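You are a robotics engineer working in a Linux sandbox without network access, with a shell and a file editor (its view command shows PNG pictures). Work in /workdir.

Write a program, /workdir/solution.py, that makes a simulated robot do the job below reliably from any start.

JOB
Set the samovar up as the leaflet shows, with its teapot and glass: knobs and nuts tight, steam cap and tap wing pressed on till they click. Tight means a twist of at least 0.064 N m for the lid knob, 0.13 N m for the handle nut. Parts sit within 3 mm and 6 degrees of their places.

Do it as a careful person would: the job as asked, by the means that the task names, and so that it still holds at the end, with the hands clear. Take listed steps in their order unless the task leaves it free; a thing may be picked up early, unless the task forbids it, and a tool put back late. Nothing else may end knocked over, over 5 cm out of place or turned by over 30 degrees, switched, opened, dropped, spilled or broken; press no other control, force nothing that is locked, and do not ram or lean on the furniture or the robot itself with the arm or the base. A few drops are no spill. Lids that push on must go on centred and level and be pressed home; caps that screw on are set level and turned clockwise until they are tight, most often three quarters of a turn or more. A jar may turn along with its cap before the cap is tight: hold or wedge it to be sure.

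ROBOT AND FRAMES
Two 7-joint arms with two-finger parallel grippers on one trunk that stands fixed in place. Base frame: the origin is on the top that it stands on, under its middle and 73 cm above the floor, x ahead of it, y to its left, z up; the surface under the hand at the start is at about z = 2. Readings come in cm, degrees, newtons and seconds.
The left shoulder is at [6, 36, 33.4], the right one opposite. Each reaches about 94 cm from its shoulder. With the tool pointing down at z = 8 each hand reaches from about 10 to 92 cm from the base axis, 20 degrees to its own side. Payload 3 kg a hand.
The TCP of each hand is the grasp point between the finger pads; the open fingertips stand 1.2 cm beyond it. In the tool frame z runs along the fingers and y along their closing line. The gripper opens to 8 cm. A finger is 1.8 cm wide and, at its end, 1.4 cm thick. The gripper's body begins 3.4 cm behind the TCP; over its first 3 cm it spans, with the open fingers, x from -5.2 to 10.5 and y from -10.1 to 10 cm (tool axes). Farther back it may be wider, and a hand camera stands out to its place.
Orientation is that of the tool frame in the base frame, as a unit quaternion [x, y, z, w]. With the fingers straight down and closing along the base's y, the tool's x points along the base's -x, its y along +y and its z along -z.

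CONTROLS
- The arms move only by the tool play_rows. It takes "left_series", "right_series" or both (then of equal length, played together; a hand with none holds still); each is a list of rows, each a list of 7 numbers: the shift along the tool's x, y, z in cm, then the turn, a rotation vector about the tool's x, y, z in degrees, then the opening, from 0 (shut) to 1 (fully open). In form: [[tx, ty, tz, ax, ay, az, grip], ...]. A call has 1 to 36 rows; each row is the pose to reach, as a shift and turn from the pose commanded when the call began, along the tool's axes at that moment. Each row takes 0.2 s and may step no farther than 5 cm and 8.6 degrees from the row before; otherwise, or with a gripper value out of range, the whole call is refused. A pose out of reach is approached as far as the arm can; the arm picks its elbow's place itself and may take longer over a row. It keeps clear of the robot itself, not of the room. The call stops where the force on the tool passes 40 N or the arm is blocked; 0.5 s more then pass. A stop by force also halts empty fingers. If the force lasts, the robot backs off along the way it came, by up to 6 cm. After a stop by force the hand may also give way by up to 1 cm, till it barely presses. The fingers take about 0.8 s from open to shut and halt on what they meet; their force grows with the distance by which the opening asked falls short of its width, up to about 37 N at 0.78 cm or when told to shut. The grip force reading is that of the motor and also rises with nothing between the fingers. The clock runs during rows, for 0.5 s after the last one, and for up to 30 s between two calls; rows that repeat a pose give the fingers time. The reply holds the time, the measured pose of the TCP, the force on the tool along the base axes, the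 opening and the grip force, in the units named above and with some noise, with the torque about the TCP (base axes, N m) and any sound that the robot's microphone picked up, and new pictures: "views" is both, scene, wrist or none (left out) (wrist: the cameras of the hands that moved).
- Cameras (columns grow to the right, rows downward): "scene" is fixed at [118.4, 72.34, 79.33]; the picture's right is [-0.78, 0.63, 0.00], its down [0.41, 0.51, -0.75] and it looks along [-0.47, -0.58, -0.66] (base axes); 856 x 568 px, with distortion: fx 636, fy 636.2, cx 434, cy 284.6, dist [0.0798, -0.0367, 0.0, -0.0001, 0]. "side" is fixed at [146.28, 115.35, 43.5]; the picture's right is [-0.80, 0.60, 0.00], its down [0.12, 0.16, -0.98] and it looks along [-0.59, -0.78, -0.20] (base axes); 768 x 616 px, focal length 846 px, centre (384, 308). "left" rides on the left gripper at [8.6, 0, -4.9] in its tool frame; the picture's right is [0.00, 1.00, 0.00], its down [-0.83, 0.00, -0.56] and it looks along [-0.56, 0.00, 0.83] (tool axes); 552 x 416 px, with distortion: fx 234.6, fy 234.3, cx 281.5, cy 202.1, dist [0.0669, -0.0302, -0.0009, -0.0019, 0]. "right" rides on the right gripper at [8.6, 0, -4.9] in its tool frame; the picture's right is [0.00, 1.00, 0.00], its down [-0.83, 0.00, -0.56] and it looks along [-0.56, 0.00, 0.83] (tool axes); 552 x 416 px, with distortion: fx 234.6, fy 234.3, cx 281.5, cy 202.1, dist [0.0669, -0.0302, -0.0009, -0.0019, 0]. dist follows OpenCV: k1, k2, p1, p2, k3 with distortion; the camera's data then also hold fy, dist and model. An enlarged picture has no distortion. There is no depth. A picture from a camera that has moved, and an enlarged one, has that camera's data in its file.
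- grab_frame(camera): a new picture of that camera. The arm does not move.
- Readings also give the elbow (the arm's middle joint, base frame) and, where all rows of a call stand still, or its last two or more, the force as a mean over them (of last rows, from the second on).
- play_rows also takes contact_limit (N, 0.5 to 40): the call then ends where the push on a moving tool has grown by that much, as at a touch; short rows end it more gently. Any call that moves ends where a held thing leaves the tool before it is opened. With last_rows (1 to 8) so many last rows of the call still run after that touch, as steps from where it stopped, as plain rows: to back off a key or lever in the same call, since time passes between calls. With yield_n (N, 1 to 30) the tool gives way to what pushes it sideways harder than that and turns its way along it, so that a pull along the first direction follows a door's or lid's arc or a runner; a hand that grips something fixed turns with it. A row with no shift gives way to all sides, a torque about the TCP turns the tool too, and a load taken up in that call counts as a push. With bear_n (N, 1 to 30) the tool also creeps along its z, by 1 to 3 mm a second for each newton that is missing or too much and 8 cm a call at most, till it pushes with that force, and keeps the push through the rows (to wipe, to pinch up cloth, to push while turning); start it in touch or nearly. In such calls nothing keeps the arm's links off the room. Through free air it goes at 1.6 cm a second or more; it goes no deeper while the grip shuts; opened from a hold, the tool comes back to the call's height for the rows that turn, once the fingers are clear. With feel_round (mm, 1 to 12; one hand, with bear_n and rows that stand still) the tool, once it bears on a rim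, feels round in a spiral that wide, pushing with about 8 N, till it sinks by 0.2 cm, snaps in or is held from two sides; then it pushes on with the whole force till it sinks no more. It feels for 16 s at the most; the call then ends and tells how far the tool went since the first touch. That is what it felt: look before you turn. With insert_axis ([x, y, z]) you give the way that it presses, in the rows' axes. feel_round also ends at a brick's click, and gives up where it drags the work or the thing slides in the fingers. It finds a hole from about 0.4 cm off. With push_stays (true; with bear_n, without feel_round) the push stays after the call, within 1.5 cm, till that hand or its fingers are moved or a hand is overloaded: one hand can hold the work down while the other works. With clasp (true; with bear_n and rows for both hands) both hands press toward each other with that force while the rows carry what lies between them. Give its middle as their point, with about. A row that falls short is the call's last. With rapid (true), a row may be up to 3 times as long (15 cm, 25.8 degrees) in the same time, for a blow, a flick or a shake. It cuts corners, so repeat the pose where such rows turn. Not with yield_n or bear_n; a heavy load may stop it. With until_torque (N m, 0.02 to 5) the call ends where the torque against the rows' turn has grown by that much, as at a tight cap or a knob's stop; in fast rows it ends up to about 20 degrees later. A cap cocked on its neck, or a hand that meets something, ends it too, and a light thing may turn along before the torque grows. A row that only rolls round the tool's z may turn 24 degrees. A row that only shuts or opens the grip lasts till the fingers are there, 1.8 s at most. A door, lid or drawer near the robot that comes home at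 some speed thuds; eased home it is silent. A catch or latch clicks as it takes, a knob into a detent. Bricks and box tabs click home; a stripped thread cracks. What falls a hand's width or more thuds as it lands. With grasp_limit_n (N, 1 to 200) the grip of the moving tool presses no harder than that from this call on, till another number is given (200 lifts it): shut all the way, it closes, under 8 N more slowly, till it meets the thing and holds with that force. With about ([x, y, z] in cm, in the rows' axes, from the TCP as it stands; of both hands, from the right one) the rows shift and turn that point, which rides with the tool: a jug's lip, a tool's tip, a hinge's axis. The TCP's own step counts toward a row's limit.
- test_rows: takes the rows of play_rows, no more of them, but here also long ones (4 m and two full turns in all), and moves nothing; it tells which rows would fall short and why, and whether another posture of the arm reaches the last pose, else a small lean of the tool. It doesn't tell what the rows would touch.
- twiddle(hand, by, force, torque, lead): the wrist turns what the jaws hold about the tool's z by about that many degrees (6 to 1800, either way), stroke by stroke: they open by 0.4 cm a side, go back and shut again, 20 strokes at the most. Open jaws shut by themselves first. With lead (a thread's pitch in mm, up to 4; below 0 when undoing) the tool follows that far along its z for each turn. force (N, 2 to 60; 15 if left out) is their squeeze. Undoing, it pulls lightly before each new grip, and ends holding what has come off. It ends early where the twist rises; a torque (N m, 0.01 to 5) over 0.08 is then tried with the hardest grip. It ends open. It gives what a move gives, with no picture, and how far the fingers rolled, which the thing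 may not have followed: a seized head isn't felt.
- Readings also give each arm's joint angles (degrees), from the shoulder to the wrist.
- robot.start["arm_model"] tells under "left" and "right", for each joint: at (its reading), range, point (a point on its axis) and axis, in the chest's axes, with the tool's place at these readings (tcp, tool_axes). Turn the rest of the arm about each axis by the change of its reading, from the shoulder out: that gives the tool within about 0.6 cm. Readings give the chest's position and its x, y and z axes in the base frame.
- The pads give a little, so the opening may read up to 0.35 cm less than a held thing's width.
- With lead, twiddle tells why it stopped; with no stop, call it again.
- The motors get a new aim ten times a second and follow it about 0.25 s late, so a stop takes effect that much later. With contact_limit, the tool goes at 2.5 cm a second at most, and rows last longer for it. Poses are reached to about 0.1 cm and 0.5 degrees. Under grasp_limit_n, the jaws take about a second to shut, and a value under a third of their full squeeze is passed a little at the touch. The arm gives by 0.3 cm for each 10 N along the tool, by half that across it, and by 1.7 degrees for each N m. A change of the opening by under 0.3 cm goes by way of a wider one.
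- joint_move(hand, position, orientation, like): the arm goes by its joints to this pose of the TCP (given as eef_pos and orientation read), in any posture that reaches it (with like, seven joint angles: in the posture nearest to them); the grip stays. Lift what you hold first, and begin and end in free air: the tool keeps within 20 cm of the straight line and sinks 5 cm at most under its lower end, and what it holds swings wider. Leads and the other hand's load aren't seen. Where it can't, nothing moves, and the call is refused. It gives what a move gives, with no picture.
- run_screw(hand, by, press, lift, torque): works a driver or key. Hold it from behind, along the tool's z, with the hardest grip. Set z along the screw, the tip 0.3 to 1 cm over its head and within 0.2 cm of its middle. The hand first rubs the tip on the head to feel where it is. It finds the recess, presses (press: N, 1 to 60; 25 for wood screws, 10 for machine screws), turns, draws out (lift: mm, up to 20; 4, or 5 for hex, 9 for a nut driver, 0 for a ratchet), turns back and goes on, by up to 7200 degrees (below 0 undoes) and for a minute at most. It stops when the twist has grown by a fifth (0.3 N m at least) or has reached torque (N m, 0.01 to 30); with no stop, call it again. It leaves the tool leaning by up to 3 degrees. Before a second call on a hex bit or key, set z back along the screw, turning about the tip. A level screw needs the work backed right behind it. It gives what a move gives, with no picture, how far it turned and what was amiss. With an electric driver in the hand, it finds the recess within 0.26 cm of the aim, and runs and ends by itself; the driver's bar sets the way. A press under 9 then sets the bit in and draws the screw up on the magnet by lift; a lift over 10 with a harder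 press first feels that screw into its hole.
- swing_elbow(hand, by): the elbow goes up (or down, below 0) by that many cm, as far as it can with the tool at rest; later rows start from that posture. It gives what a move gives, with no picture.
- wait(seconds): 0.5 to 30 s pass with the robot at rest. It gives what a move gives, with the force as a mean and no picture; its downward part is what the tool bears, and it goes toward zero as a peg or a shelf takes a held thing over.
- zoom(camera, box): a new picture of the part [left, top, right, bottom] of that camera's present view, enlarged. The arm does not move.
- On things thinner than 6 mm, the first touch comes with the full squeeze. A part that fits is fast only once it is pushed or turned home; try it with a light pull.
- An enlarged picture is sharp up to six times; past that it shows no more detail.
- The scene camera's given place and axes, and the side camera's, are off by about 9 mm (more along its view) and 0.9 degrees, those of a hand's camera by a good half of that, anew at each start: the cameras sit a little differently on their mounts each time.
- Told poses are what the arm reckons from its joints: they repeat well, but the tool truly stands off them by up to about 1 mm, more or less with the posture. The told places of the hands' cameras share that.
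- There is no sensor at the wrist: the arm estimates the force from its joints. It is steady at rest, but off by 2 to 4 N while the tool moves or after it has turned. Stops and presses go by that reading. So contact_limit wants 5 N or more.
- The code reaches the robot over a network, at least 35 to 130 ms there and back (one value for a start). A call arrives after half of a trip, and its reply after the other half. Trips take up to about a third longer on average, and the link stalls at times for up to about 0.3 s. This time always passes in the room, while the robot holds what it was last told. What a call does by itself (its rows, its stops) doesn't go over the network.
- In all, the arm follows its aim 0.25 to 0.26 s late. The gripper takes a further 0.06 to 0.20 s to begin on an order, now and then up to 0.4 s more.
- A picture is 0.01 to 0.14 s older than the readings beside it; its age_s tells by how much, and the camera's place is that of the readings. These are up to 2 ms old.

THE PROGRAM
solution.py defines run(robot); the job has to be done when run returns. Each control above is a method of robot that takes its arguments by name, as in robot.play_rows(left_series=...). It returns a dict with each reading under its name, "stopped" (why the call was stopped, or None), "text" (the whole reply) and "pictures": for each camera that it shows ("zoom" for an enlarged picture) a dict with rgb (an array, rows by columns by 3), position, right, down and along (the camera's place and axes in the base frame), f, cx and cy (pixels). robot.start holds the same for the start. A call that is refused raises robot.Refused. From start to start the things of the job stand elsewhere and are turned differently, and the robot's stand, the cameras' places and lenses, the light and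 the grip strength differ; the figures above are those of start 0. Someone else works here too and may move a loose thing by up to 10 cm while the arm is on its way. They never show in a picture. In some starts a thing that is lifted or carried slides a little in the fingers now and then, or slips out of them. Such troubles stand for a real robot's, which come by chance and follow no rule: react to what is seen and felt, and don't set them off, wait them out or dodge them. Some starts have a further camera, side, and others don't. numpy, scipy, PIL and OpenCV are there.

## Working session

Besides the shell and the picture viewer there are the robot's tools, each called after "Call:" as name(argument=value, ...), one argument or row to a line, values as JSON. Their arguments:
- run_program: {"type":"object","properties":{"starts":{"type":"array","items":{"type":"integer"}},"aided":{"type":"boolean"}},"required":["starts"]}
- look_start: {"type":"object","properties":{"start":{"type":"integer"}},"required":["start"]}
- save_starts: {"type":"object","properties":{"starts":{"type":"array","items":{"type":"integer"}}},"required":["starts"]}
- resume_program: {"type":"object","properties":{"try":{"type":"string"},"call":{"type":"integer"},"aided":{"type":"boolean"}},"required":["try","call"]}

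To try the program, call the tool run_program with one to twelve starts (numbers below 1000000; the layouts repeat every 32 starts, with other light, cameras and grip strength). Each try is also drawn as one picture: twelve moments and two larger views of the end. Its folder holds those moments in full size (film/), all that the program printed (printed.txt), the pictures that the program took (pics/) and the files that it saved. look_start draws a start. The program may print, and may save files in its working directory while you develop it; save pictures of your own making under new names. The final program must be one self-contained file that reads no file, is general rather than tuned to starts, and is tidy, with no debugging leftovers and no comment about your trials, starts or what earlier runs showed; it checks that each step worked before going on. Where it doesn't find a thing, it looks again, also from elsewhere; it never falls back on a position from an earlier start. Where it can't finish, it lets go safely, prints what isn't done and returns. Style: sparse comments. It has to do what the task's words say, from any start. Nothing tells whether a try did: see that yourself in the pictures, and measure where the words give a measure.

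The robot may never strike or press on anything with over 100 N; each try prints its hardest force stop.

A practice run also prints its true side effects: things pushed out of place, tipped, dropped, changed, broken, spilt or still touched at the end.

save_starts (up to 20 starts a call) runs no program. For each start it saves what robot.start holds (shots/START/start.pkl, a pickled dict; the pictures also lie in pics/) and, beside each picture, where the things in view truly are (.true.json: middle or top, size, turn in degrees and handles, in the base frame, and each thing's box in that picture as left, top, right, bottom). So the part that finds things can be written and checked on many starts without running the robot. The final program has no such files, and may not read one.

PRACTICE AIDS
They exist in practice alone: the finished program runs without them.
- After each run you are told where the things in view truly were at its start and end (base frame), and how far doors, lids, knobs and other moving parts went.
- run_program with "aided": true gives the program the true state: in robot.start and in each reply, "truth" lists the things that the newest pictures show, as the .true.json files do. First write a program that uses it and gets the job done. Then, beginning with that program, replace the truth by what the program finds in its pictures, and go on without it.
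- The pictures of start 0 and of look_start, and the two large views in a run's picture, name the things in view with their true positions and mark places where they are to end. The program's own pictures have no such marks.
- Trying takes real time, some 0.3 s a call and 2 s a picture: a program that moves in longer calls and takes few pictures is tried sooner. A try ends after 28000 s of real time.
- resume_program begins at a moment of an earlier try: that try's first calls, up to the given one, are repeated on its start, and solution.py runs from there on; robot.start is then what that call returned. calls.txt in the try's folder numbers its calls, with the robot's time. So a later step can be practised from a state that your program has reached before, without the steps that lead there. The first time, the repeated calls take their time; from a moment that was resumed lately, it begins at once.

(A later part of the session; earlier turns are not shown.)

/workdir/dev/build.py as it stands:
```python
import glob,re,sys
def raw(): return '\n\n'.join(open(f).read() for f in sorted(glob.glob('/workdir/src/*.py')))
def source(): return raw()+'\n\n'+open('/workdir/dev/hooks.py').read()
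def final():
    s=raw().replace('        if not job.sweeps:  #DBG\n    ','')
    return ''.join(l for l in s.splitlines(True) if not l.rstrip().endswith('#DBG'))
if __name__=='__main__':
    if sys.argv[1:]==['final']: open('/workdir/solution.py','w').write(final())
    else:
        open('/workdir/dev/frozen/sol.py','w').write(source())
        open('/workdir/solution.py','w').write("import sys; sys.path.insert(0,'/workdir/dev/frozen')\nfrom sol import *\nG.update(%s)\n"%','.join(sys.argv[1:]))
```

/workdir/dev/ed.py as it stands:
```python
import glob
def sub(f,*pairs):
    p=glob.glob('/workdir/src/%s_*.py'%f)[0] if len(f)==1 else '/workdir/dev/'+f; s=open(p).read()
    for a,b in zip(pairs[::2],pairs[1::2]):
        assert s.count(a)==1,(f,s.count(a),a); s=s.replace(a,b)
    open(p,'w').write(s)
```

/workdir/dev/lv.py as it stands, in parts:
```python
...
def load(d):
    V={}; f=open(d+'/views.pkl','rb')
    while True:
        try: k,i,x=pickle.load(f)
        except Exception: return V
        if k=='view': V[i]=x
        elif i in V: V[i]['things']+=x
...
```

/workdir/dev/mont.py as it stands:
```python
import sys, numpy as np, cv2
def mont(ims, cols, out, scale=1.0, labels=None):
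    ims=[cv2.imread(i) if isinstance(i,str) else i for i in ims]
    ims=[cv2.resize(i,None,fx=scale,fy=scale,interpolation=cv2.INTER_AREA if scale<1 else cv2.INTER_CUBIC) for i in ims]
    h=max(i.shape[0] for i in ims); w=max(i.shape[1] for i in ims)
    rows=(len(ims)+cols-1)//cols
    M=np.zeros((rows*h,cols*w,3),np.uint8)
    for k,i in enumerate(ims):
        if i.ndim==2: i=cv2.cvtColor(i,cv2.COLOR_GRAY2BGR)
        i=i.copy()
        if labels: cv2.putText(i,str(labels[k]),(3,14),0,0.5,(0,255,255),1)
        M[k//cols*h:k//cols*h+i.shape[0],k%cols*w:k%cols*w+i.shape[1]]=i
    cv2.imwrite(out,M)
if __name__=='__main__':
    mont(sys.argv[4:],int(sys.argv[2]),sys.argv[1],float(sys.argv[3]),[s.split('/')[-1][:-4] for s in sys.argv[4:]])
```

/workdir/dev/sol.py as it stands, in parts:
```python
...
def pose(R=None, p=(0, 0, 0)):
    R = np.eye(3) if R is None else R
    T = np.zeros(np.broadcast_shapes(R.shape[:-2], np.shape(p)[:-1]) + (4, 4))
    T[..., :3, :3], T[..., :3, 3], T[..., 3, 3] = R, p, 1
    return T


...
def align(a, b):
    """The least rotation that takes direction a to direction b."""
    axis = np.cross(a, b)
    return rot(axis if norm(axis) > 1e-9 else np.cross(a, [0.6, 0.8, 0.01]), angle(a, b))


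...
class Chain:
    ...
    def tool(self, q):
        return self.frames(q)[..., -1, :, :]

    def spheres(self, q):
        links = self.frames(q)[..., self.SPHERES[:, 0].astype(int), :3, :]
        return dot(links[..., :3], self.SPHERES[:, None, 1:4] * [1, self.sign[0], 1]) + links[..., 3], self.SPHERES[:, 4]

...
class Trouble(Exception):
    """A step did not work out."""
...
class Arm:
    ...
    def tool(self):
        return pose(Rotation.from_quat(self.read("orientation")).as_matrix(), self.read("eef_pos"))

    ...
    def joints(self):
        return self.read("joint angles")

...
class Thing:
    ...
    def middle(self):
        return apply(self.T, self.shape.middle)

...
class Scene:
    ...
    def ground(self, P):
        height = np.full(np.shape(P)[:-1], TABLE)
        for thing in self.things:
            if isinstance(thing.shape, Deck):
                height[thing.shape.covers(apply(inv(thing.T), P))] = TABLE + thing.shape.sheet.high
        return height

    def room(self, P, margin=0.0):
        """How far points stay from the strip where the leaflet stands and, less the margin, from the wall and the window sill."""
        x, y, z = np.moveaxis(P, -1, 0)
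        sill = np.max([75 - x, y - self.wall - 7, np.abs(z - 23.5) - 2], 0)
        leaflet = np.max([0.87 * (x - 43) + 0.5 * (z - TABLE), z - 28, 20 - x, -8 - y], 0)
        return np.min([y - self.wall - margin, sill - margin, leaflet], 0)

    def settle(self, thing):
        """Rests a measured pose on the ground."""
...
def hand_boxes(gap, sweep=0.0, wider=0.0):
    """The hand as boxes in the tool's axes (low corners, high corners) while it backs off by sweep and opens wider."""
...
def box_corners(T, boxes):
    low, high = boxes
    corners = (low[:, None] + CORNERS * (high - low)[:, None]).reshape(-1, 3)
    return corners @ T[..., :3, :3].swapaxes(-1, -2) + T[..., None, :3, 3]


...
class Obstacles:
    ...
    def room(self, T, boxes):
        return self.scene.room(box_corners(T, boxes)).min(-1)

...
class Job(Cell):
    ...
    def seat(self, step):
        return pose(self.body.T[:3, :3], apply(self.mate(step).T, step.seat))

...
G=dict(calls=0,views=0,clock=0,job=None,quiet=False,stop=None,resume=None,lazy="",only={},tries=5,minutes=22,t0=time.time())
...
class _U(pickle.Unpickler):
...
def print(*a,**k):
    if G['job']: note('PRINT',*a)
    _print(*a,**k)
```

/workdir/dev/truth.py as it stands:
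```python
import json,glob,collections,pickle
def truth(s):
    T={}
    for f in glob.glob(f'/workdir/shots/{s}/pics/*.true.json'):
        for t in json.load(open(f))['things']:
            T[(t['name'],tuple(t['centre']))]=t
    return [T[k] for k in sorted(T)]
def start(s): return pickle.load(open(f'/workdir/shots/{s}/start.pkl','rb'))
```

Call:
run_program(
  starts=[33,37,38,39,43,48],
)

```text
start 33: the program ran to its end; ended at 1199 s after 703 calls; force stops 0; side effects: none; picture: runs/030_start33/film.png
truly, at the start (base frame, cm): samovar body middle [67.0, -4.7, 10.4], turned 90.0 degrees; fire tube middle [70.9, -47.2, 9.5], turned -76.0 degrees; samovar lid middle [59.3, -25.0, 4.2], turned -4.0 degrees; handle grip middle [82.2, -44.1, 4.8], turned 171.0 degrees; handle grip middle [84.9, -2.8, 4.0], turned 15.0 degrees; samovar crown middle [57.0, 14.8, 4.5], turned -126.0 degrees; tap spindle middle [78.4, 16.9, 4.9], turned -15.0 degrees; small teapot middle [54.0, 26.7, 6.3], turned 166.0 degrees; tea strainer middle [65.4, 22.4, 5.0], turned -89.0 degrees; small teapot lid middle [77.3, 44.2, 3.6], turned -89.0 degrees; glass holder middle [82.3, 27.8, 4.6], turned -96.0 degrees; waisted tea glass middle [73.6, 24.6, 6.4], turned -75.0 degrees; lid knob middle [78.0, -19.8, 3.2], turned -39.0 degrees; handle nut middle [80.9, -50.1, 2.9], turned -69.0 degrees; lid knob middle [50.4, -3.6, 3.2], turned -132.0 degrees; handle nut middle [60.4, -43.1, 3.7], turned -120.0 degrees
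truly, at the end (base frame, cm): samovar body middle [64.1, -5.0, 10.4], turned 96.0 degrees; fire tube middle [59.2, -5.4, 15.3], turned -71.0 degrees; samovar lid middle [59.2, -5.4, 19.2], turned 97.0 degrees; handle grip middle [60.2, -15.5, 15.8], turned 129.0 degrees; handle grip middle [58.2, 4.7, 15.8], turned 180.0 degrees; samovar crown middle [59.3, -5.4, 23.3], turned -129.0 degrees; tap spindle middle [69.1, -4.4, 11.8], turned 10.0 degrees; small teapot middle [59.2, -5.4, 28.1], turned 95.0 degrees; tea strainer middle [59.3, -5.4, 29.8], turned -94.0 degrees; small teapot lid middle [59.3, -5.4, 32.9], turned -93.0 degrees; glass holder middle [72.5, 2.7, 4.4], turned 94.0 degrees; waisted tea glass middle [72.6, 1.7, 6.7], turned -69.0 degrees; lid knob middle [59.8, -9.9, 20.2], turned -42.0 degrees; handle nut middle [58.2, 4.7, 18.7], turned -93.0 degrees; lid knob middle [58.7, -0.8, 20.2], turned -77.0 degrees; handle nut middle [60.2, -15.6, 18.7], turned -147.0 degrees

start 37: the program ran to its end; ended at 2458 s after 1474 calls; force stops 1, the hardest at 40 N; side effects: none; picture: runs/030_start37/film.png
truly, at the start (base frame, cm): samovar body middle [71.1, 5.0, 10.4], turned 89.0 degrees; fire tube middle [75.5, -23.0, 10.3], turned 39.0 degrees; samovar lid middle [63.5, -16.1, 4.2], turned 118.0 degrees; handle grip middle [48.9, -15.9, 4.0], turned 153.0 degrees; handle grip middle [68.5, -39.4, 4.0], turned 134.0 degrees; samovar crown middle [64.9, 28.0, 4.7], turned 10.0 degrees; tap spindle middle [58.2, 32.1, 4.9], turned 56.0 degrees; small teapot middle [61.1, 39.3, 6.3], turned -180.0 degrees; tea strainer middle [49.4, 26.3, 4.2], turned -33.0 degrees; small teapot lid middle [73.5, 34.5, 4.4],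 turned -90.0 degrees; glass holder middle [85.9, 21.3, 4.1], turned -16.0 degrees; waisted tea glass middle [57.6, 23.9, 6.4], turned 75.0 degrees; lid knob middle [75.3, -12.3, 3.2], turned -177.0 degrees; handle nut middle [65.8, -31.2, 3.7], turned 145.0 degrees; lid knob middle [74.9, -17.5, 4.0], turned 28.0 degrees; handle nut middle [82.5, -38.9, 2.9], turned 23.0 degrees
truly, at the end (base frame, cm): samovar body middle [71.0, 5.1, 10.4], turned 90.0 degrees; fire tube middle [65.9, 5.1, 15.3], turned 38.0 degrees; samovar lid middle [66.0, 5.2, 19.2], turned 91.0 degrees; handle grip middle [66.0, -5.1, 15.8], turned 121.0 degrees; handle grip middle [66.1, 15.3, 15.8], turned 133.0 degrees; samovar crown middle [66.0, 5.1, 23.3], turned 10.0 degrees; tap spindle middle [76.0, 5.0, 11.8], turned 145.0 degrees; small teapot middle [66.0, 5.0, 28.1], turned 88.0 degrees; tea strainer middle [66.0, 5.0, 29.8], turned -34.0 degrees; small teapot lid middle [66.0, 5.0, 32.9], turned -90.0 degrees; glass holder middle [80.1, 11.8, 4.4], turned 89.0 degrees; waisted tea glass middle [80.1, 10.8, 6.7], turned 84.0 degrees; lid knob middle [66.0, 9.8, 20.2], turned 114.0 degrees; handle nut middle [65.9, -5.1, 18.7], turned -172.0 degrees; lid knob middle [66.1, 0.6, 20.2], turned -57.0 degrees; handle nut middle [66.1, 15.3, 18.7], turned 16.0 degrees
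the glass is not seen on the holder; looking again
no hand can get the glass to its place; looking again
the glass is not where it was; looking again
the glass is not where it was; looking again
the glass is not where it was; looking again
the glass is not where it was; looking again
the glass was not found; looking again
the glass was not found; looking again
the glass was not found; looking again
Stopped: debug limit. Not done: glass.

start 38: the program ran to its end; ended at 1159 s after 660 calls; force stops 0; side effects: none; picture: runs/030_start38/film.png
truly, at the start (base frame, cm): samovar body middle [67.0, 5.3, 10.4], turned 90.0 degrees; fire tube middle [72.2, -37.9, 9.5], turned 84.0 degrees; samovar lid middle [57.0, -20.2, 4.2], turned 57.0 degrees; handle grip middle [62.4, -33.2, 4.8], turned -16.0 degrees; handle grip middle [76.4, -9.8, 4.0], turned 9.0 degrees; samovar crown middle [62.0, 28.8, 4.7], turned 23.0 degrees; tap spindle middle [49.9, 5.8, 4.1], turned 85.0 degrees; small teapot middle [49.2, 22.1, 5.5], turned -177.0 degrees; tea strainer middle [73.2, 21.6, 4.2], turned -2.0 degrees; small teapot lid middle [59.7, 41.7, 4.4], turned 18.0 degrees; glass holder middle [85.8, 25.1, 4.6], turned 128.0 degrees; waisted tea glass middle [75.6, 50.9, 5.6], turned -166.0 degrees; lid knob middle [70.5, -26.1, 4.0], turned -86.0 degrees; handle nut middle [77.2, -18.8, 3.7], turned -148.0 degrees; lid knob middle [72.0, -9.3, 3.2], turned 114.0 degrees; handle nut middle [83.6, -5.5, 2.9], turned 29.0 degrees
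truly, at the end (base frame, cm): samovar body middle [66.9, 5.3, 10.4], turned 90.0 degrees; fire tube middle [61.9, 5.3, 15.3], turned 83.0 degrees; samovar lid middle [62.0, 5.4, 19.2], turned 88.0 degrees; handle grip middle [61.9, -4.8, 15.8], turned -67.0 degrees; handle grip middle [62.0, 15.6, 15.8], turned 138.0 degrees; samovar crown middle [61.9, 5.4, 23.3], turned 23.0 degrees; tap spindle middle [72.0, 5.3, 11.8], turned 65.0 degrees; small teapot middle [62.0, 5.3, 28.1], turned 89.0 degrees; tea strainer middle [62.1, 5.3, 29.8], turned -2.0 degrees; small teapot lid middle [62.2, 5.3, 32.9], turned 17.0 degrees; glass holder middle [76.0, 12.2, 4.4], turned 89.0 degrees; waisted tea glass middle [76.0, 11.2, 6.7], turned 173.0 degrees; lid knob middle [61.8, 0.8, 20.2], turned -88.0 degrees; handle nut middle [61.9, -4.9, 18.7], turned -153.0 degrees; lid knob middle [62.2, 10.0, 20.2], turned 84.0 degrees; handle nut middle [62.0, 15.5, 18.7], turned 139.0 degrees

start 39: the program ran to its end; ended at 1162 s after 661 calls; force stops 0; side effects: none; picture: runs/030_start39/film.png
truly, at the start (base frame, cm): samovar body middle [56.6, 2.5, 10.4], turned -85.0 degrees; fire tube middle [66.8, -33.3, 10.3], turned 37.0 degrees; samovar lid middle [52.7, -18.2, 3.9], turned 4.0 degrees; handle grip middle [74.3, -12.2, 4.0], turned -7.0 degrees; handle grip middle [83.9, -44.9, 4.0], turned 141.0 degrees; samovar crown middle [52.6, 24.2, 4.5], turned -49.0 degrees; tap spindle middle [79.9, 43.2, 4.1], turned 56.0 degrees; small teapot middle [55.9, 35.8, 6.3], turned -21.0 degrees; tea strainer middle [68.3, 46.6, 4.2], turned 10.0 degrees; small teapot lid middle [77.0, 15.2, 3.6], turned -11.0 degrees; glass holder middle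 [85.4, 8.7, 3.8], turned -92.0 degrees; waisted tea glass middle [71.9, 31.3, 6.4], turned -72.0 degrees; lid knob middle [57.8, -32.6, 4.0], turned 50.0 degrees; handle nut middle [74.7, -46.5, 2.9], turned -75.0 degrees; lid knob middle [75.4, -18.7, 4.0], turned 45.0 degrees; handle nut middle [87.5, -37.6, 2.9], turned 102.0 degrees
truly, at the end (base frame, cm): samovar body middle [56.6, 2.5, 10.4], turned -85.0 degrees; fire tube middle [61.5, 3.0, 15.3], turned 32.0 degrees; samovar lid middle [61.5, 2.9, 19.2], turned -83.0 degrees; handle grip middle [62.5, -7.1, 15.8], turned -13.0 degrees; handle grip middle [60.7, 13.2, 15.8], turned 136.0 degrees; samovar crown middle [61.6, 3.0, 23.3], turned -52.0 degrees; tap spindle middle [51.6, 2.1, 11.8], turned 91.0 degrees; small teapot middle [61.6, 3.1, 28.1], turned -84.0 degrees; tea strainer middle [61.6, 3.1, 29.8], turned 4.0 degrees; small teapot lid middle [61.7, 3.0, 32.9], turned -26.0 degrees; glass holder middle [48.2, -5.2, 4.4], turned -85.0 degrees; waisted tea glass middle [48.1, -4.2, 6.7], turned -88.0 degrees; lid knob middle [60.9, 7.5, 20.2], turned 159.0 degrees; handle nut middle [60.6, 13.1, 18.7], turned -19.0 degrees; lid knob middle [62.0, -1.6, 20.2], turned 53.0 degrees; handle nut middle [62.5, -7.2, 18.7], turned -59.0 degrees

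start 43: the program ran to its end; ended at 1108 s after 634 calls; force stops 0; side effects: none; picture: runs/030_start43/film.png
truly, at the start (base frame, cm): samovar body middle [67.0, -4.7, 10.4], turned 90.0 degrees; fire tube middle [73.9, -54.6, 3.8], turned -180.0 degrees; samovar lid middle [64.2, -33.1, 4.2], turned -177.0 degrees; handle grip middle [77.3, -19.7, 4.0], turned 169.0 degrees; handle grip middle [55.2, -19.2, 4.0], turned -43.0 degrees; samovar crown middle [47.7, 9.0, 3.9], turned 116.0 degrees; tap spindle middle [75.6, 33.6, 4.9], turned 83.0 degrees; small teapot middle [61.9, 30.1, 6.3], turned 146.0 degrees; tea strainer middle [46.0, 20.8, 4.2], turned -51.0 degrees; small teapot lid middle [81.3, 40.2, 3.6], turned -53.0 degrees; glass holder middle [76.3, 23.0, 4.6], turned -50.0 degrees; waisted tea glass middle [59.5, 16.0, 6.4], turned -35.0 degrees; lid knob middle [84.4, -6.3, 3.2], turned 10.0 degrees; handle nut middle [77.2, -38.4, 3.7], turned 55.0 degrees; lid knob middle [50.5, -21.1, 3.2], turned 88.0 degrees; handle nut middle [78.4, -29.0, 3.7], turned 59.0 degrees
truly, at the end (base frame, cm): samovar body middle [67.0, -4.7, 10.4], turned 90.0 degrees; fire tube middle [62.0, -4.7, 15.3], turned -75.0 degrees; samovar lid middle [62.0, -4.7, 19.2], turned 93.0 degrees; handle grip middle [62.0, -14.9, 15.8], turned 169.0 degrees; handle grip middle [62.0, 5.5, 15.8], turned -46.0 degrees; samovar crown middle [62.1, -4.8, 23.3], turned 116.0 degrees; tap spindle middle [72.0, -4.7, 11.8], turned 103.0 degrees; small teapot middle [62.0, -4.8, 28.1], turned 91.0 degrees; tea strainer middle [62.1, -4.8, 29.8], turned -51.0 degrees; small teapot lid middle [62.1, -4.8, 32.9], turned -54.0 degrees; glass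 holder middle [76.0, 2.1, 4.4], turned 89.0 degrees; waisted tea glass middle [76.1, 1.1, 6.7], turned -16.0 degrees; lid knob middle [61.8, -0.1, 20.2], turned 161.0 degrees; handle nut middle [62.0, 5.5, 18.7], turned 45.0 degrees; lid knob middle [62.2, -9.3, 20.2], turned 23.0 degrees; handle nut middle [62.0, -14.9, 18.7], turned 122.0 degrees

start 48: the program ran to its end; ended at 1219 s after 689 calls; force stops 0; side effects: none; picture: runs/030_start48/film.png
truly, at the start (base frame, cm): samovar body middle [60.9, 1.5, 10.4], turned 88.0 degrees; fire tube middle [82.0, -31.4, 10.3], turned 62.0 degrees; samovar lid middle [60.9, -21.7, 4.2], turned 89.0 degrees; handle grip middle [85.6, -6.0, 4.0], turned 151.0 degrees; handle grip middle [82.4, 12.1, 4.0], turned -99.0 degrees; samovar crown middle [54.2, 31.0, 4.7], turned 138.0 degrees; tap spindle middle [69.8, 18.7, 4.1], turned -84.0 degrees; small teapot middle [61.3, 40.6, 6.3], turned 179.0 degrees; tea strainer middle [82.5, 26.9, 5.0], turned 135.0 degrees; small teapot lid middle [73.7, 35.6, 4.4], turned -91.0 degrees; glass holder middle [87.8, 42.3, 4.1], turned -56.0 degrees; waisted tea glass middle [79.6, 45.4, 6.4], turned -163.0 degrees; lid knob middle [48.9, -17.4, 3.2], turned 176.0 degrees; handle nut middle [71.7, -20.7, 3.7], turned 134.0 degrees; lid knob middle [80.4, -9.3, 3.2], turned 32.0 degrees; handle nut middle [75.2, -12.4, 2.9], turned 1.0 degrees
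truly, at the end (base frame, cm): samovar body middle [60.9, 1.4, 10.4], turned 88.0 degrees; fire tube middle [55.8, 1.7, 15.3], turned 70.0 degrees; samovar lid middle [55.9, 1.6, 19.2], turned 90.0 degrees; handle grip middle [56.3, 11.8, 15.8], turned -10.0 degrees; handle grip middle [55.5, -8.6, 15.8], turned -52.0 degrees; samovar crown middle [55.9, 1.6, 23.3], turned 136.0 degrees; tap spindle middle [65.9, 1.2, 11.8], turned -109.0 degrees; small teapot middle [55.9, 1.6, 28.1], turned 87.0 degrees; tea strainer middle [55.8, 1.6, 29.8], turned 133.0 degrees; small teapot lid middle [55.8, 1.6, 32.9], turned -93.0 degrees; glass holder middle [70.1, 7.9, 4.4], turned 87.0 degrees; waisted tea glass middle [70.2, 6.9, 6.7], turned 35.0 degrees; lid knob middle [56.0, 6.2, 20.2], turned 147.0 degrees; handle nut middle [55.5, -8.6, 18.7], turned 114.0 degrees; lid knob middle [55.9, -3.0, 20.2], turned 33.0 degrees; handle nut middle [56.2, 11.8, 18.7], turned 80.0 degrees
```

```bash
cd /workdir; dev/sm 33 38 39 43 48 | cut -c1-200; dev/lg 37 15 16 | cut -c1-220 | head -60
```

```text
--33
72|54 SCENE peg mat 0 (70,-34), cup mat 0 (69,26), body 58 (62,-5), lid 92 (59,-25), tube 84 (71,-47), teapot 76 (54,27), potlid 100 (77,44), glass 94
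186|272 knob stage [47.00 -17.72 2.00] t0 right cost 8.60 pitch -7 w 1.90 yaw 29 0
296|475 body stage [58.38 -5.56 2.00] t0 left cost 9.17 pitch -30 w 5.44 yaw -99 -96
309|526 slid [0.36 0.45 -0.30 -0.75 0.36 0.28] [11.80 5.40 -1.10] 5.25 expect [58.38 -5.56] 3.71
368|579 SURVEY LACKS []
703|1198 END
--38
74|56 SCENE peg mat 0 (69,-24), cup mat 0 (70,35), body 56 (62,5), lid 90 (57,-20), tube 84 (72,-38), teapot 78 (49,22), potlid 114 (60,42), glass 97 
338|599 nut stage [67.00 -17.62 2.80] t0 right cost 4.72 pitch -22 w 1.86 yaw 60 180
399|745 spindle stage [55.00 -17.62 2.80] t0 left cost 6.37 pitch -7 w 1.90 yaw -29 -45
564|996 holder stage [62.00 32.38 2.80] t0 left cost 7.88 pitch 30 w 4.20 yaw -179 0
660|1158 END
--39
69|49 SCENE peg mat 0 (69,-29), cup mat 0 (69,29), body 65 (62,3), lid 92 (53,-18) t5, teapot 87 (56,36), tube 83 (67,-33), glass 103 (72,31), potlid 
279|450 nut stage [67.00 -21.69 2.80] t0 right cost 3.97 pitch 7 w 1.86 yaw 69 90
339|597 nut stage [62.90 -29.69 3.73] t90 right cost 23.89 pitch -97 w 1.86 yaw 10 180
357|629 nut stage [60.13 -20.82 2.99] t11 right cost 8.93 pitch 60 w 1.86 yaw 0 -45
446|830 wing stage [66.00 -21.69 2.80] t0 right cost 8.80 pitch -30 w 1.90 yaw 82 135
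587|1030 holder stage [50.00 26.31 2.00] t0 left cost 8.00 pitch -30 w 4.20 yaw -70 -180
661|1162 END
--43
75|57 SCENE peg mat 0 (72,-34), cup mat 0 (69,25), body 57 (62,-5), lid 89 (64,-33), teapot 75 (62,30), tube 75 (74,-55) t89, potlid 83 (81,40), holde
76|88 tube stage [47.00 -44.26 17.00] t180 right cost 5.03 pitch -60 w 3.80 yaw 90 180
213|319 knob stage [68.00 -26.26 2.80] t0 right cost 7.17 pitch 45 w 1.90 yaw -99 -45
426|799 wing stage [47.00 -19.26 2.00] t0 left cost 6.86 pitch -7 w 1.90 yaw -71 -180
469|870 short [0.02 0.01 0.42 0 0.01 0] [17.30 50.70 11.80 60.60 -4.40 80.40 -153.30]
634|1108 END
--48
73|55 SCENE peg mat 0 (70,-24), cup mat 0 (71,36), body 69 (56,2), lid 97 (61,-22), tube 91 (82,-31), teapot 84 (61,41), potlid 102 (74,36), glass 88 
343|606 nut stage [59.90 -22.24 3.73] t90 right cost 24.79 pitch -82 w 1.86 yaw 91 180
362|638 nut stage [64.13 -19.37 2.99] t11 right cost 8.90 pitch 60 w 1.86 yaw 0 -45
507|911 short [0.03 -0.09 0.39 0 0 0] [18.80 12.60 16.80 109.70 -4.10 58.30 -74.50]
597|1028 holder stage [63.00 28.76 2.80] t0 left cost 10.76 pitch -30 w 4.20 yaw 5 -135
604|1050 replan 0
604|1050 glass stage [63.00 27.76 2.80] t0 left cost 1.26 pitch 0 w 4.40 yaw -9 -180
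620|1093 holder stage [70.00 41.76 2.80] t0 left cost 6.75 pitch 30 w 4.20 yaw -175 -179
689|1219 END
524|938 ==== STEP 15 holder
524|938 PLAN holder stage [66.00 37.44 2.80] t0 left cost 7.16 pitch -22 w 4.20 yaw -75 0 cpu 91
532|961 measure holder [0.07 -0.07 0.01 -0.63 0.61 -2.43] at [84.85 21.90 2.46] tilt 12.76 sup [0.58 0.58] [322, 319, 167] v145,146
535|967 took [-0.02 0.01 -0.01 0.08 0.30 -0.22] gap 0.03 f [0.00 -0.80 1.40]
541|978 lower [-0.01 -0.02 0.08 0.27 0.13 -0.08] f [-1.70 -1.10 3.90] gap 4.23 False
543|981 PLAN holder seat left cost 4.25 pitch -30 w 4.20 yaw -130 -100 cpu 98
551|998 measure holder [0.07 -0.02 0.01 0 0 0.28] at [66.07 37.47 2.81] tilt 0.72 sup [0.52 0.57] [322, 204, 169] v147,148
554|1005 took [0.01 0.01 -0.05 -0.02 0.03 0.10] gap -0.04 f [0.60 0.70 -0.40]
562|1015 mate body [-0.08 -0.10 -0.01] -0.29 sup 0.57 v149,150
563|1015 hold 0.05 [0 0.01 -0.01 -0.26 -0.20 -0.55] gap 4.16 sup 0.57 v151
566|1020 lower [-0.02 -0.02 0.39 -0.14 0.04 -0.08] f [-0.20 0.50 -0.30] gap 4.16 True
567|1022 lower [-0.02 -0.05 0.03 0.17 -0.32 -0.09] f [-1.60 0.40 1.80] gap 4.16 True
575|1030 measure holder [0.04 0.02 0 0 0 -0.14] at [80.00 10.74 2.60] tilt 0.61 sup [0.64 0.54] [306, 306, 155] v152,153
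575|1030 VERIFY holder [0.04 0 0.23]
576|1031 ==== STEP 16 glass
```

```bash
cd /workdir; dev/lc 37 576 1500 | sed -E 's/SCENE peg mat.*body/SURVEY body/' | cut -c1-220 | head -50; cat dev/lv.py; dev/lc 48 590 640 | cut -c1-200
```

```text
576|1031 ==== STEP 16 glass
576|1031 PLAN glass seat left cost 2.20 pitch -24 w 4.40 yaw -119 -110
580|1041 measure glass [0.01 -0.07 -0.01 0 0 0] at [57.56 23.88 2.79] tilt 0.35 sup [0.59 0.60] [191, 191, 1] v154,155
583|1047 took [-0.07 0 0.06 -0.22 -0.01 0.21] gap -0.21 f [1.20 0.20 0.90]
588|1055 mate holder [-0.03 -0.01 0] 0.42 sup 0.50 v156,157
589|1055 hold 0.12 [-0.03 0.01 -0.05 0.08 -0.28 0] gap 4.17 sup 0.55 v158
592|1062 lower [0.04 0.03 0.02 0.31 -0.06 0.08] f [-2.30 0.40 0.30] gap 4.17 True
597|1067 measure glass [-0.07 -0.04 -0.49 0 0 0] at [79.95 10.71 2.63] tilt 0.22 sup [0.24 0.22] [144, 134, 76] v159,160
597|1067 PRINT the glass is not seen on the holder; looking again
609|1089 SCENE glass 54 (93,-3) t91 LACKS []
609|1089 PRINT no hand can get the glass to its place; looking again
670|1176 SURVEY body 42 (66,5) LACKS ['glass']
682|1214 SCENE glass 53 (96,-42) t85 LACKS []
682|1214 PLAN glass stage [61.00 -21.63 2.80] t0 right cost 6.50 pitch -37 w 4.40 yaw 185 180
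688|1230 measure glass [-0.17 -0.53 0.02 -3.84 0.74 0.01] at [99.68 -42.10 4.41] tilt 86.70 sup [0.02 0.11] [0, 0, 0] v203,204
688|1230 PRINT the glass is not where it was; looking again
700|1244 SCENE  LACKS ['glass']
747|1288 SCENE peg mat 0 (69,-24), cup mat 0 (69,34) LACKS ['glass']
755|1323 SCENE  LACKS ['glass']
763|1343 SCENE  LACKS ['glass']
771|1361 SCENE  LACKS ['glass']
779|1379 SCENE  LACKS ['glass']
787|1398 SCENE  LACKS ['glass']
848|1451 SURVEY body 44 (66,5) LACKS ['glass']
858|1489 SCENE  LACKS ['glass']
872|1520 SCENE  LACKS ['glass']
880|1538 SCENE  LACKS ['glass']
892|1562 SCENE  LACKS ['glass']
949|1614 SCENE peg mat 0 (69,-24), cup mat 0 (69,34) LACKS ['glass']
961|1653 SCENE glass 52 (96,-41) t85 LACKS []
961|1653 PLAN glass stage [61.00 -21.62 2.80] t0 right cost 7.03 pitch 52 w 4.40 yaw 7 0
972|1679 measure glass [-0.07 0.02 0.01 -0.18 0.62 0] at [99.63 -41.46 4.15] tilt 85.33 sup [0.03 0.06] [0, 0, 0] v353,354
972|1679 PRINT the glass is not where it was; looking again
989|1708 SCENE  LACKS ['glass']
1044|1762 SURVEY body 35 (66,5) LACKS ['glass']
1055|1799 SCENE  LACKS ['glass']
1063|1818 SCENE  LACKS ['glass']
1075|1841 SCENE  LACKS ['glass']
1087|1868 SCENE  LACKS ['glass']
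1099|1891 SCENE  LACKS ['glass']
1158|1942 SURVEY body 43 (66,5) LACKS ['glass']
1169|1986 SCENE  LACKS ['glass']
1181|2010 SCENE  LACKS ['glass']
1193|2035 SCENE  LACKS ['glass']
1248|2084 SURVEY body 39 (66,5) LACKS ['glass']
1260|2122 SCENE glass 52 (96,-41) t85 LACKS []
1260|2122 PLAN glass stage [61.00 -21.61 2.80] t0 right cost 8.47 pitch -37 w 4.40 yaw 185 180
1266|2140 measure glass [-0.07 -0.59 -0.01 -3.22 0.28 -0.04] at [99.75 -42.07 4.21] tilt 86.29 sup [0.03 0.11] [0, 0, 0] v499,500
1266|2140 PRINT the glass is not where it was; looking again
1269|2144   ! play_rows [86.12 -40.24 12.46] None  3 (right hand): the force on the tool passed its limit at 40 N (the readings are fro
# python lv.py RUN_DIR_GLOB i j k ... : montage of logged views with the fitted things drawn
from dbg import *
def load(d):
    V={}; f=open(d+'/views.pkl','rb')
    while True:
        try: k,i,x=pickle.load(f)
        except Exception: return V
        if k=='view': V[i]=x
        elif i in V: V[i]['things']+=x
def rundir(a): return sorted(glob.glob('/workdir/runs/'+('*_start%s'%a if a.isdigit() else a)))[-1]
if __name__=='__main__':
    args=[a for a in sys.argv[1:] if '=' not in a]; o=dict(a.split('=') for a in sys.argv[1:] if '=' in a)
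    ims=[]; labels=[]
    for a in args:
        if ':' in a: d,a=a.split(':'); V=load(rundir(d))
        for i in (range(int(a.split('-')[0]),int(a.split('-')[1])+1) if '-' in a else [int(a)]):
            v=logview(V[i]); things=[] if 'raw' in o else [(SHAPES[n],T) for n,T in V[i]['scene']] if 'scene' in o else v.things
            ims.append(draw(v,things,k=float(o.get('k',1)),spacing=7,gamma=float(o.get('g',.6)))); labels.append('%s:%d'%(d,i))
    mont(ims,int(o.get('c',min(len(ims),3))),'/workdir/v/a.png',float(o.get('s',.75)),labels)
596|1027 measure potlid [-0.05 0 0.07 0 0 0] at [55.84 1.61 31.42] tilt 0.75 sup [0.59 0.77] [299, 296, 0] v147,148
596|1027 VERIFY potlid [0.03 0.07 0]
597|1028 ==== STEP 15 holder
597|1028 PLAN holder stage [63.00 28.76 2.80] t0 left cost 10.76 pitch -30 w 4.20 yaw 5 -135
604|1050 measure holder [0.06 0.03 -0.06 -0.19 -0.23 -1.30] at [86.73 43.13 2.56] tilt 16.68 sup [0.53 0.58] [284, 283, 118] v149,150
604|1050 replan 0
604|1050 PLAN glass stage [63.00 27.76 2.80] t0 left cost 1.26 pitch 0 w 4.40 yaw -9 -180
608|1071 measure glass [-0.02 0.02 -0.03 0 0 0] at [79.60 45.37 2.77] tilt 0.13 sup [0.55 0.73] [239, 237, 75] v151,152
611|1077 took [-0.01 0.03 -0.03 0.14 0.33 0.21] gap -0.11 f [2.60 -0.50 0.90]
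618|1090 lower [-0.09 0.02 0 -0.04 0.25 0.10] f [0.80 1.70 1.30] gap 4.29 True
620|1093 PLAN holder stage [70.00 41.76 2.80] t0 left cost 6.75 pitch 30 w 4.20 yaw -175 -179
624|1108 measure holder [-0.02 -0.02 -0.06 0.66 -0.28 0.06] at [86.68 43.14 2.52] tilt 15.98 sup [0.54 0.55] [338, 338, 186] v153,154
627|1113 took [0.02 -0.01 -0.02 0.03 0 -0.33] gap 0.04 f [0.10 -0.10 -0.90]
631|1121 lower [0.07 -0.04 0 -0.02 -0.06 0] f [0.00 -1.60 4.20] gap 4.24 False
633|1124 PLAN holder seat left cost 3.76 pitch -24 w 4.20 yaw 79 -132
```

```bash
cd /workdir/dev; python lv.py 37:159 160 c=2 s=1 && cp ../v/a.png ../v/b.png; python lv.py 37:159 160 c=2 s=1 raw=1; python - <<'EOF'
import cv2,numpy as np
cv2.imwrite('/workdir/v/a.png',np.vstack([cv2.imread('/workdir/v/a.png'),cv2.imread('/workdir/v/b.png')]))
EOF
grep -h -B1 "VERIFY glass" ../runs/0[23]*/log.txt | grep measure | cut -c1-150
```

```text
604|887 measure glass [0.02 0.08 -0.37 -0.00 0.00 -0.00] at [71.40 11.49 2.75] tilt 0.80 sup [0.51 0.52] [235, 233, 102] v169,170
630|924 measure glass [0.09 -0.02 0.04 -0.00 -0.00 -0.00] at [71.44 11.49 3.16] tilt 0.34 sup [0.71 0.70] [201, 202, 89] v176,177
643|960 measure glass [0.01 -0.04 -0.38 0.00 0.00 -0.02] at [62.43 17.61 2.74] tilt 2.55 sup [0.55 0.44] [198, 188, 109] v178,179
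670|1003 measure glass [-0.01 0.00 0.06 -0.00 0.00 -0.00] at [62.43 17.75 3.18] tilt 0.50 sup [0.73 0.62] [222, 197, 76] v185,186
863|1379 measure glass [0.02 0.09 0.02 -0.00 -0.00 -0.00] at [80.48 12.39 3.14] tilt 0.32 sup [0.79 0.59] [177, 177, 75] v237,238
771|1168 measure glass [-0.03 0.03 0.07 -0.00 -0.00 0.00] at [68.97 12.38 3.19] tilt 0.47 sup [0.75 0.69] [225, 226, 93] v187,188
865|1303 measure glass [-0.03 -0.01 0.01 0.00 0.00 -0.00] at [57.96 -0.94 3.13] tilt 2.89 sup [0.76 0.62] [207, 209, 101] v287,288
574|837 measure glass [-0.04 -0.12 0.05 -0.00 -0.00 0.00] at [75.83 10.10 3.17] tilt 0.35 sup [0.64 0.67] [154, 160, 71] v163,164
621|887 measure glass [-0.04 0.01 0.03 0.00 -0.00 0.00] at [53.76 -3.75 3.15] tilt 1.16 sup [0.66 0.46] [182, 154, 99] v201,202
700|1191 measure glass [0.04 0.02 0.03 0.00 0.00 0.00] at [72.59 1.73 3.15] tilt 0.17 sup [0.72 0.73] [186, 186, 98] v201,202
633|1115 measure glass [0.11 0.06 -0.40 -0.00 0.00 0.01] at [76.17 11.21 2.72] tilt 0.44 sup [0.60 0.52] [240, 239, 67] v163,164
657|1151 measure glass [-0.00 -0.02 0.03 0.00 0.00 0.00] at [76.05 11.14 3.15] tilt 0.15 sup [0.76 0.73] [223, 223, 95] v170,171
657|1154 measure glass [-0.07 -0.09 0.06 -0.00 -0.00 0.01] at [48.07 -4.27 3.18] tilt 3.23 sup [0.71 0.43] [181, 125, 97] v167,168
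631|1101 measure glass [0.00 0.01 0.02 0.00 0.00 0.00] at [76.10 1.05 3.14] tilt 0.04 sup [0.57 0.60] [182, 182, 68] v163,164
686|1211 measure glass [0.01 0.04 -0.02 -0.00 -0.00 0.00] at [70.16 6.88 3.10] tilt 0.25 sup [0.76 0.74] [210, 210, 99] v167,168
```

View /workdir/v/a.png

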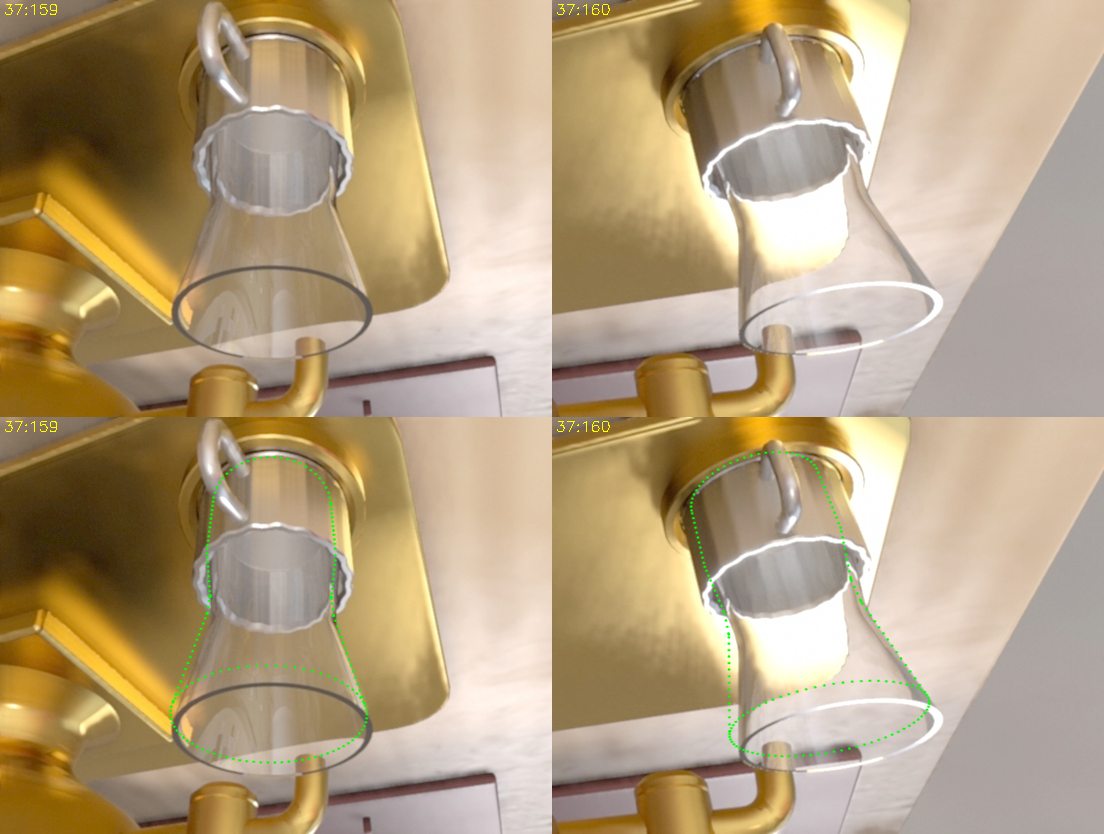

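```bash
cd /workdir; dev/lc 37 1260 1300 | cut -c1-420; sed -n '1264,1272p' runs/030_start37/joints.txt; grep -n "^126[5-9]\|^127[0-1]" runs/030_start37/calls.txt | cut -c1-250; cd dev; python lv.py 37:499 500 c=2 s=1
```

```text
1260|2122 SCENE glass 52 (96,-41) t85 LACKS []
1260|2122 PLAN glass stage [61.00 -21.61 2.80] t0 right cost 8.47 pitch -37 w 4.40 yaw 185 180
1266|2140 measure glass [-0.07 -0.59 -0.01 -3.22 0.28 -0.04] at [99.75 -42.07 4.21] tilt 86.29 sup [0.03 0.11] [0, 0, 0] v499,500
1266|2140 PRINT the glass is not where it was; looking again
1269|2144   ! play_rows [86.12 -40.24 12.46] None  3 (right hand): the force on the tool passed its limit at 40 N (the readings are fro
1283|2162 SCENE  LACKS ['glass']
1264 -1 2138.7 14.6 63.0 -15.7 80.4 12.5 -9.5 -185.0 37.32 -30.1 40.7 0.3 -2.8 2.0 5.77
1265 -1 2140.4 2.9 64.9 -8.0 77.2 4.7 -10.5 -187.5 38.11 -35.51 39.39 1.2 -2.3 1.3 5.77
1266 -1 2140.4 2.9 64.9 -8.0 77.2 4.7 -10.5 -187.5 38.11 -35.51 39.39 1.2 -2.3 1.3 5.77
1267 -1 2141.7 3.0 65.0 -8.1 77.2 4.7 -10.5 -187.4 38.11 -35.51 39.39 1.4 -3.4 0.6 6.66
1268 -1 2143.3 4.0 56.7 -8.4 89.4 3.9 -14.4 -186.9 36.9 -35.0 43.92 1.4 -3.5 0.3 6.66
1269 -1 2144.5 4.7 52.3 -9.0 92.4 2.3 -11.2 -187.2 36.0 -34.79 46.27 1.2 -1.9 -0.8 6.66
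1270 -1 2145.9 4.1 56.8 -8.8 89.2 2.5 -14.2 -185.6 36.9 -35.0 43.91 -0.6 -2.4 0.6 6.66
1271 -1 2148.8 29.6 22.2 -32.4 95.3 4.5 34.8 -183.9 24.21 -30.81 60.01 0.4 -1.6 0.6 6.66
1272 -1 2150.0 15.8 20.1 -16.5 95.1 -5.7 34.9 -177.7 24.21 -33.31 60.4 1.6 -2.3 1.1 6.66
1265:1265 2140.4 s play_rows
1266:1266 2140.5 s zoom
1267:1267 2141.7 s play_rows
1268:1268 2143.3 s play_rows
1269:1269 2144.5 s play_rows
1270:1270 2145.9 s play_rows
1271:1271 2148.8 s play_rows
```

View /workdir/runs/030_start37/film.png

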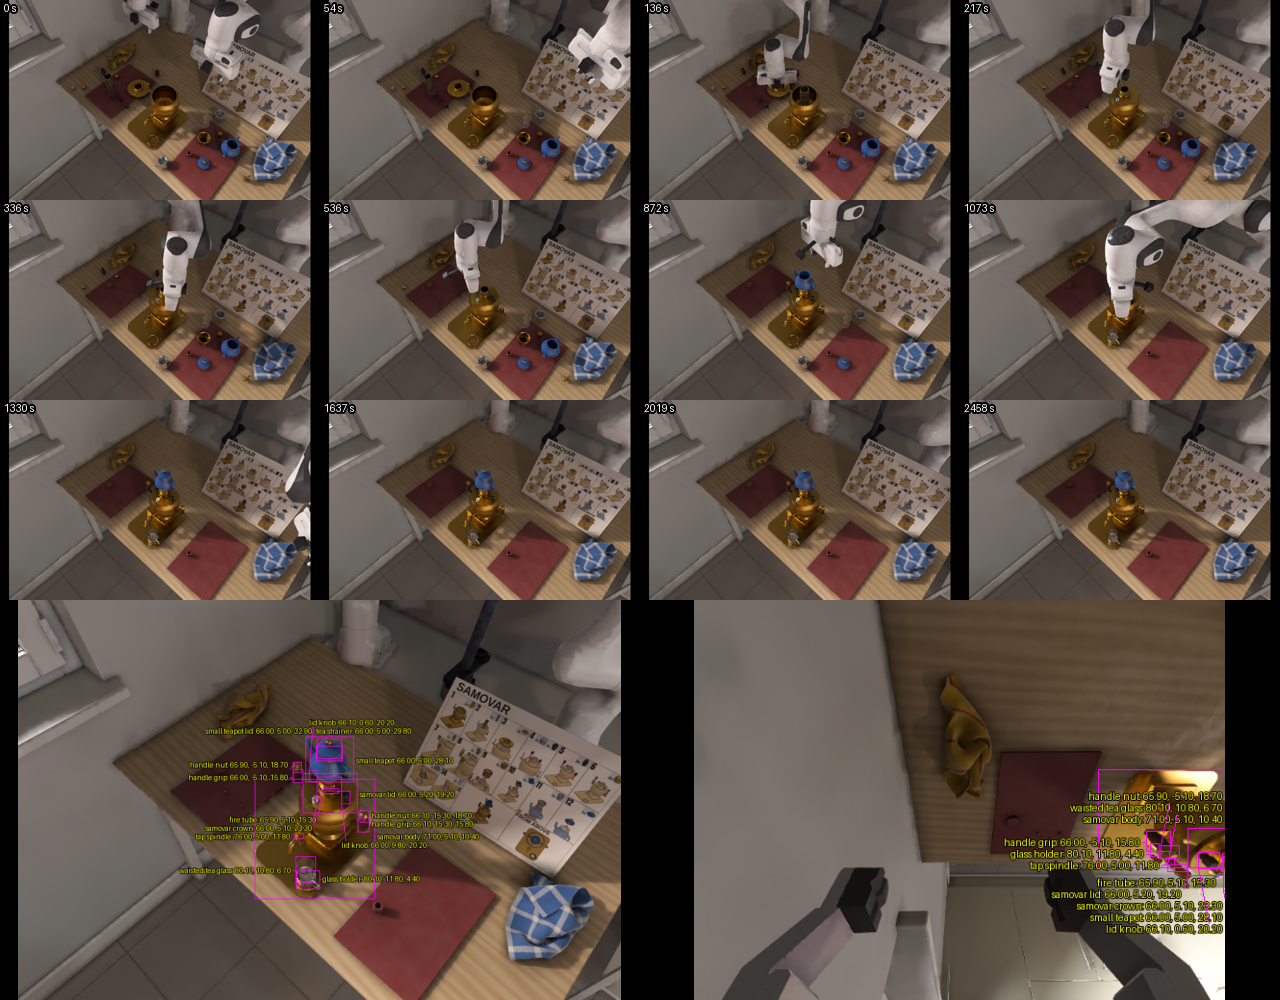

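```bash
cd /workdir/dev; cat r5.py | head -30; python - <<'EOF'
from dbg import *
import dbg
G['robot']=None
J,n,c=dbg._U(open('/workdir/runs/030_start37/state16.pkl','rb')).load()
print(J.scene.wall, [ (t.name,t.T[:3,3].round(1)) for t in J.scene.things if 'mat' in t.name])
a=J.arms[0]
L=np.loadtxt('/workdir/runs/030_start37/joints.txt')
for i in range(1264,1272):
    q=L[i-1,3:10]; T=a.chain.tool(q); P=box_corners(T,hand_boxes(8)); r=J.scene.room(P); c,rad=a.chain.spheres(q)
    k=(J.scene.room(c)-rad).argmin()
    print(i,T[:3,3],T[:3,2],T[:3,1],'hand',r.min().round(2),P[r.argmin()],'arm',(J.scene.room(c)-rad).min().round(2),c[k],rad[k])
    if i==1269: print(P[P[:,1]<-46].round(1).tolist())
EOF
```

```text
from r1 import *
def upto(J,k):
    for step in STEPS[:k]:
        t=[t for t in J.scene.named(step.name) if t.loose][0]; t.T=J.seat(step)@pose(rot('z',step.facings[0])); t.fitted=True
if __name__=='__main__':
  for s,k in((18,9),(18,10),(22,9),(22,10)):
    J=job_of(s); upto(J,k); step=STEPS[k]; t=J.scene.named(step.name)[0]; P=Planner(J.scene,J.arms,t); t0=time.time()
    a=J.direct_plan(step)(P); t1=time.time(); b=P.aside(t.T)
    print(s,step.name,t.middle.round(1),'seat',a and (round(a.cost,1),a.grasp.pitch),'%.1fs'%(t1-t0),'pick',b and (round(b.cost,1),b.grasp.pitch),'%.1fs'%(time.time()-t1))
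-55.7 [('peg mat', array([ 69.4, -23.6,   2. ])), ('cup mat', array([69.3, 34.4,  2. ]))]
1264 [ 89.061 -34.166   8.967] [ 0.748 -0.105 -0.656] [ 0.012 -0.985  0.172] hand 5.52 [ 87.441 -43.177  16.191] arm 10.21 [ 36.494 -23.908  39.092] 5.7
1265 [ 89.561 -41.065   7.554] [ 0.749 -0.105 -0.654] [ 0.013 -0.985  0.173] hand 1.27 [ 80.676 -47.432  22.859] arm 4.13 [ 68.262 -38.969  14.477] 5.6
1266 [ 89.561 -41.065   7.554] [ 0.749 -0.105 -0.654] [ 0.013 -0.985  0.173] hand 1.27 [ 80.676 -47.432  22.859] arm 4.13 [ 68.262 -38.969  14.477] 5.6
1267 [ 89.523 -41.024   7.424] [ 0.748 -0.105 -0.655] [ 0.013 -0.985  0.173] hand 1.32 [ 80.66  -47.384  22.744] arm 4.16 [ 68.234 -38.938  14.379] 5.6
1268 [ 86.56  -40.712  10.045] [ 0.748 -0.106 -0.655] [ 0.012 -0.985  0.174] hand 0.29 [ 80.444 -49.079  21.207] arm 4.42 [ 65.263 -38.684  16.99 ] 5.6
1269 [ 86.11  -40.298  12.449] [ 0.728 -0.103 -0.678] [ 0.039 -0.981  0.191] hand 0.13 [ 80.55  -48.575  23.964] arm 4.57 [ 65.022 -38.529  20.072] 5.6
[[84.6, -46.3, 13.9], [85.2, -46.4, 13.3], [86.6, -46.0, 14.8], [83.2, -46.6, 15.3], [84.6, -46.8, 14.0], [84.6, -46.3, 16.7], [86.0, -46.5, 15.4], [81.4, -50.0, 16.3], [82.6, -50.2, 15.2], [84.3, -49.3, 19.3], [85.5, -49.5, 18.2], [76.4, -49.6, 19.7], [80.8, -50.2, 15.6], [80.6, -48.6, 24.0], [84.9, -49.2, 19.9], [71.7, -48.0, 21.8], [75.4, -48.5, 18.4], [77.9, -46.5, 28.2], [81.5, -47.1, 24.8]]
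1270 [ 86.634 -40.673  10.033] [ 0.748 -0.105 -0.656] [ 0.016 -0.984  0.176] hand 0.27 [ 80.563 -49.031  21.226] arm 4.21 [ 65.33  -38.894  17.026] 5.6
1271 [ 80.684 -35.602  38.864] [ 0.512 -0.137 -0.848] [ 0.012 -0.986  0.166] hand 10.41 [ 77.257 -45.295  42.37 ] arm 12.86 [ 24.08  -37.135  61.332] 5.7
```

```bash
cd /workdir/dev; python - <<'EOF'
import json,glob
for s in (1,1001,9,50002,18,0,32,5,6,7,11,16):
    f=glob.glob('/workdir/shots/%d/**/*scene*.true.json'%s,recursive=True)
    d=json.load(open(f[0])); d=d if isinstance(d,list) else d.get('things',d)
    print(s,s%32,[ (t.get('middle')) for t in d if 'body' in t['name']], max(t['middle'][0] for t in d if 'middle' in t))
from ed import sub
sub('g','np.abs(z - 23.5) - 2], 0)','np.abs(z - 16.5) - 9], 0)',
 '''    def settle(self, thing):
        """Rests a measured pose on the ground."""''','''    def settle(self, thing, doubt=0.5):
        """Rests a measured pose on the ground."""''','return self.settle(thing)','return self.settle(thing, doubt)','(0.5 if thing.tilt < 0.1 else 0.15)','(doubt if thing.tilt < 0.1 else 0.15)',
 'TABLE, MAT = 2.0, 2.8','TABLE, MAT, TABLE_EDGE = 2.0, 2.8, 90.0')
sub('k','        self.scene.settle(thing)\n        if thing.tilt < 0.1','        self.scene.settle(thing, 0.25)\n        if thing.tilt < 0.1',
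'''        thing.credit = float(min(filter(None, supports), default=0.0) > 0.27)
        return thing.credit > 0
''','''        seen = min(filter(None, supports), default=0.0) > 0.27
        thing.credit = float(seen or thing.fast)
        return seen
''','''        thing.T = pose(align(thing.T[:3, 2], UP) @ thing.T[:3, :3], (*thing.T[:2, 3], self.seat(step)[2, 3]))
''','''        thing.T = expected = pose(align(thing.T[:3, 2], UP) @ thing.T[:3, :3], (*thing.T[:2, 3], self.seat(step)[2, 3]))
''','''            thing.credit = float(thing.fast)
            raise Trouble(f"the {step.name} is not seen on the {step.mate}")
''','''            thing.T = expected
            return False
''','x.max() < 90','x.max() < TABLE_EDGE')
sub('i','''        if support:
            tint''','''        if support and thing.middle[0] < TABLE_EDGE + 1.5:
            tint''','np.arange(low[0], high[0], 0.35)','np.arange(low[0], min(high[0], TABLE_EDGE + 2), 0.35)')
EOF
```

```text
Traceback (most recent call last):
  File "<stdin>", line 5, in <module>
ValueError: max() iterable argument is empty
```

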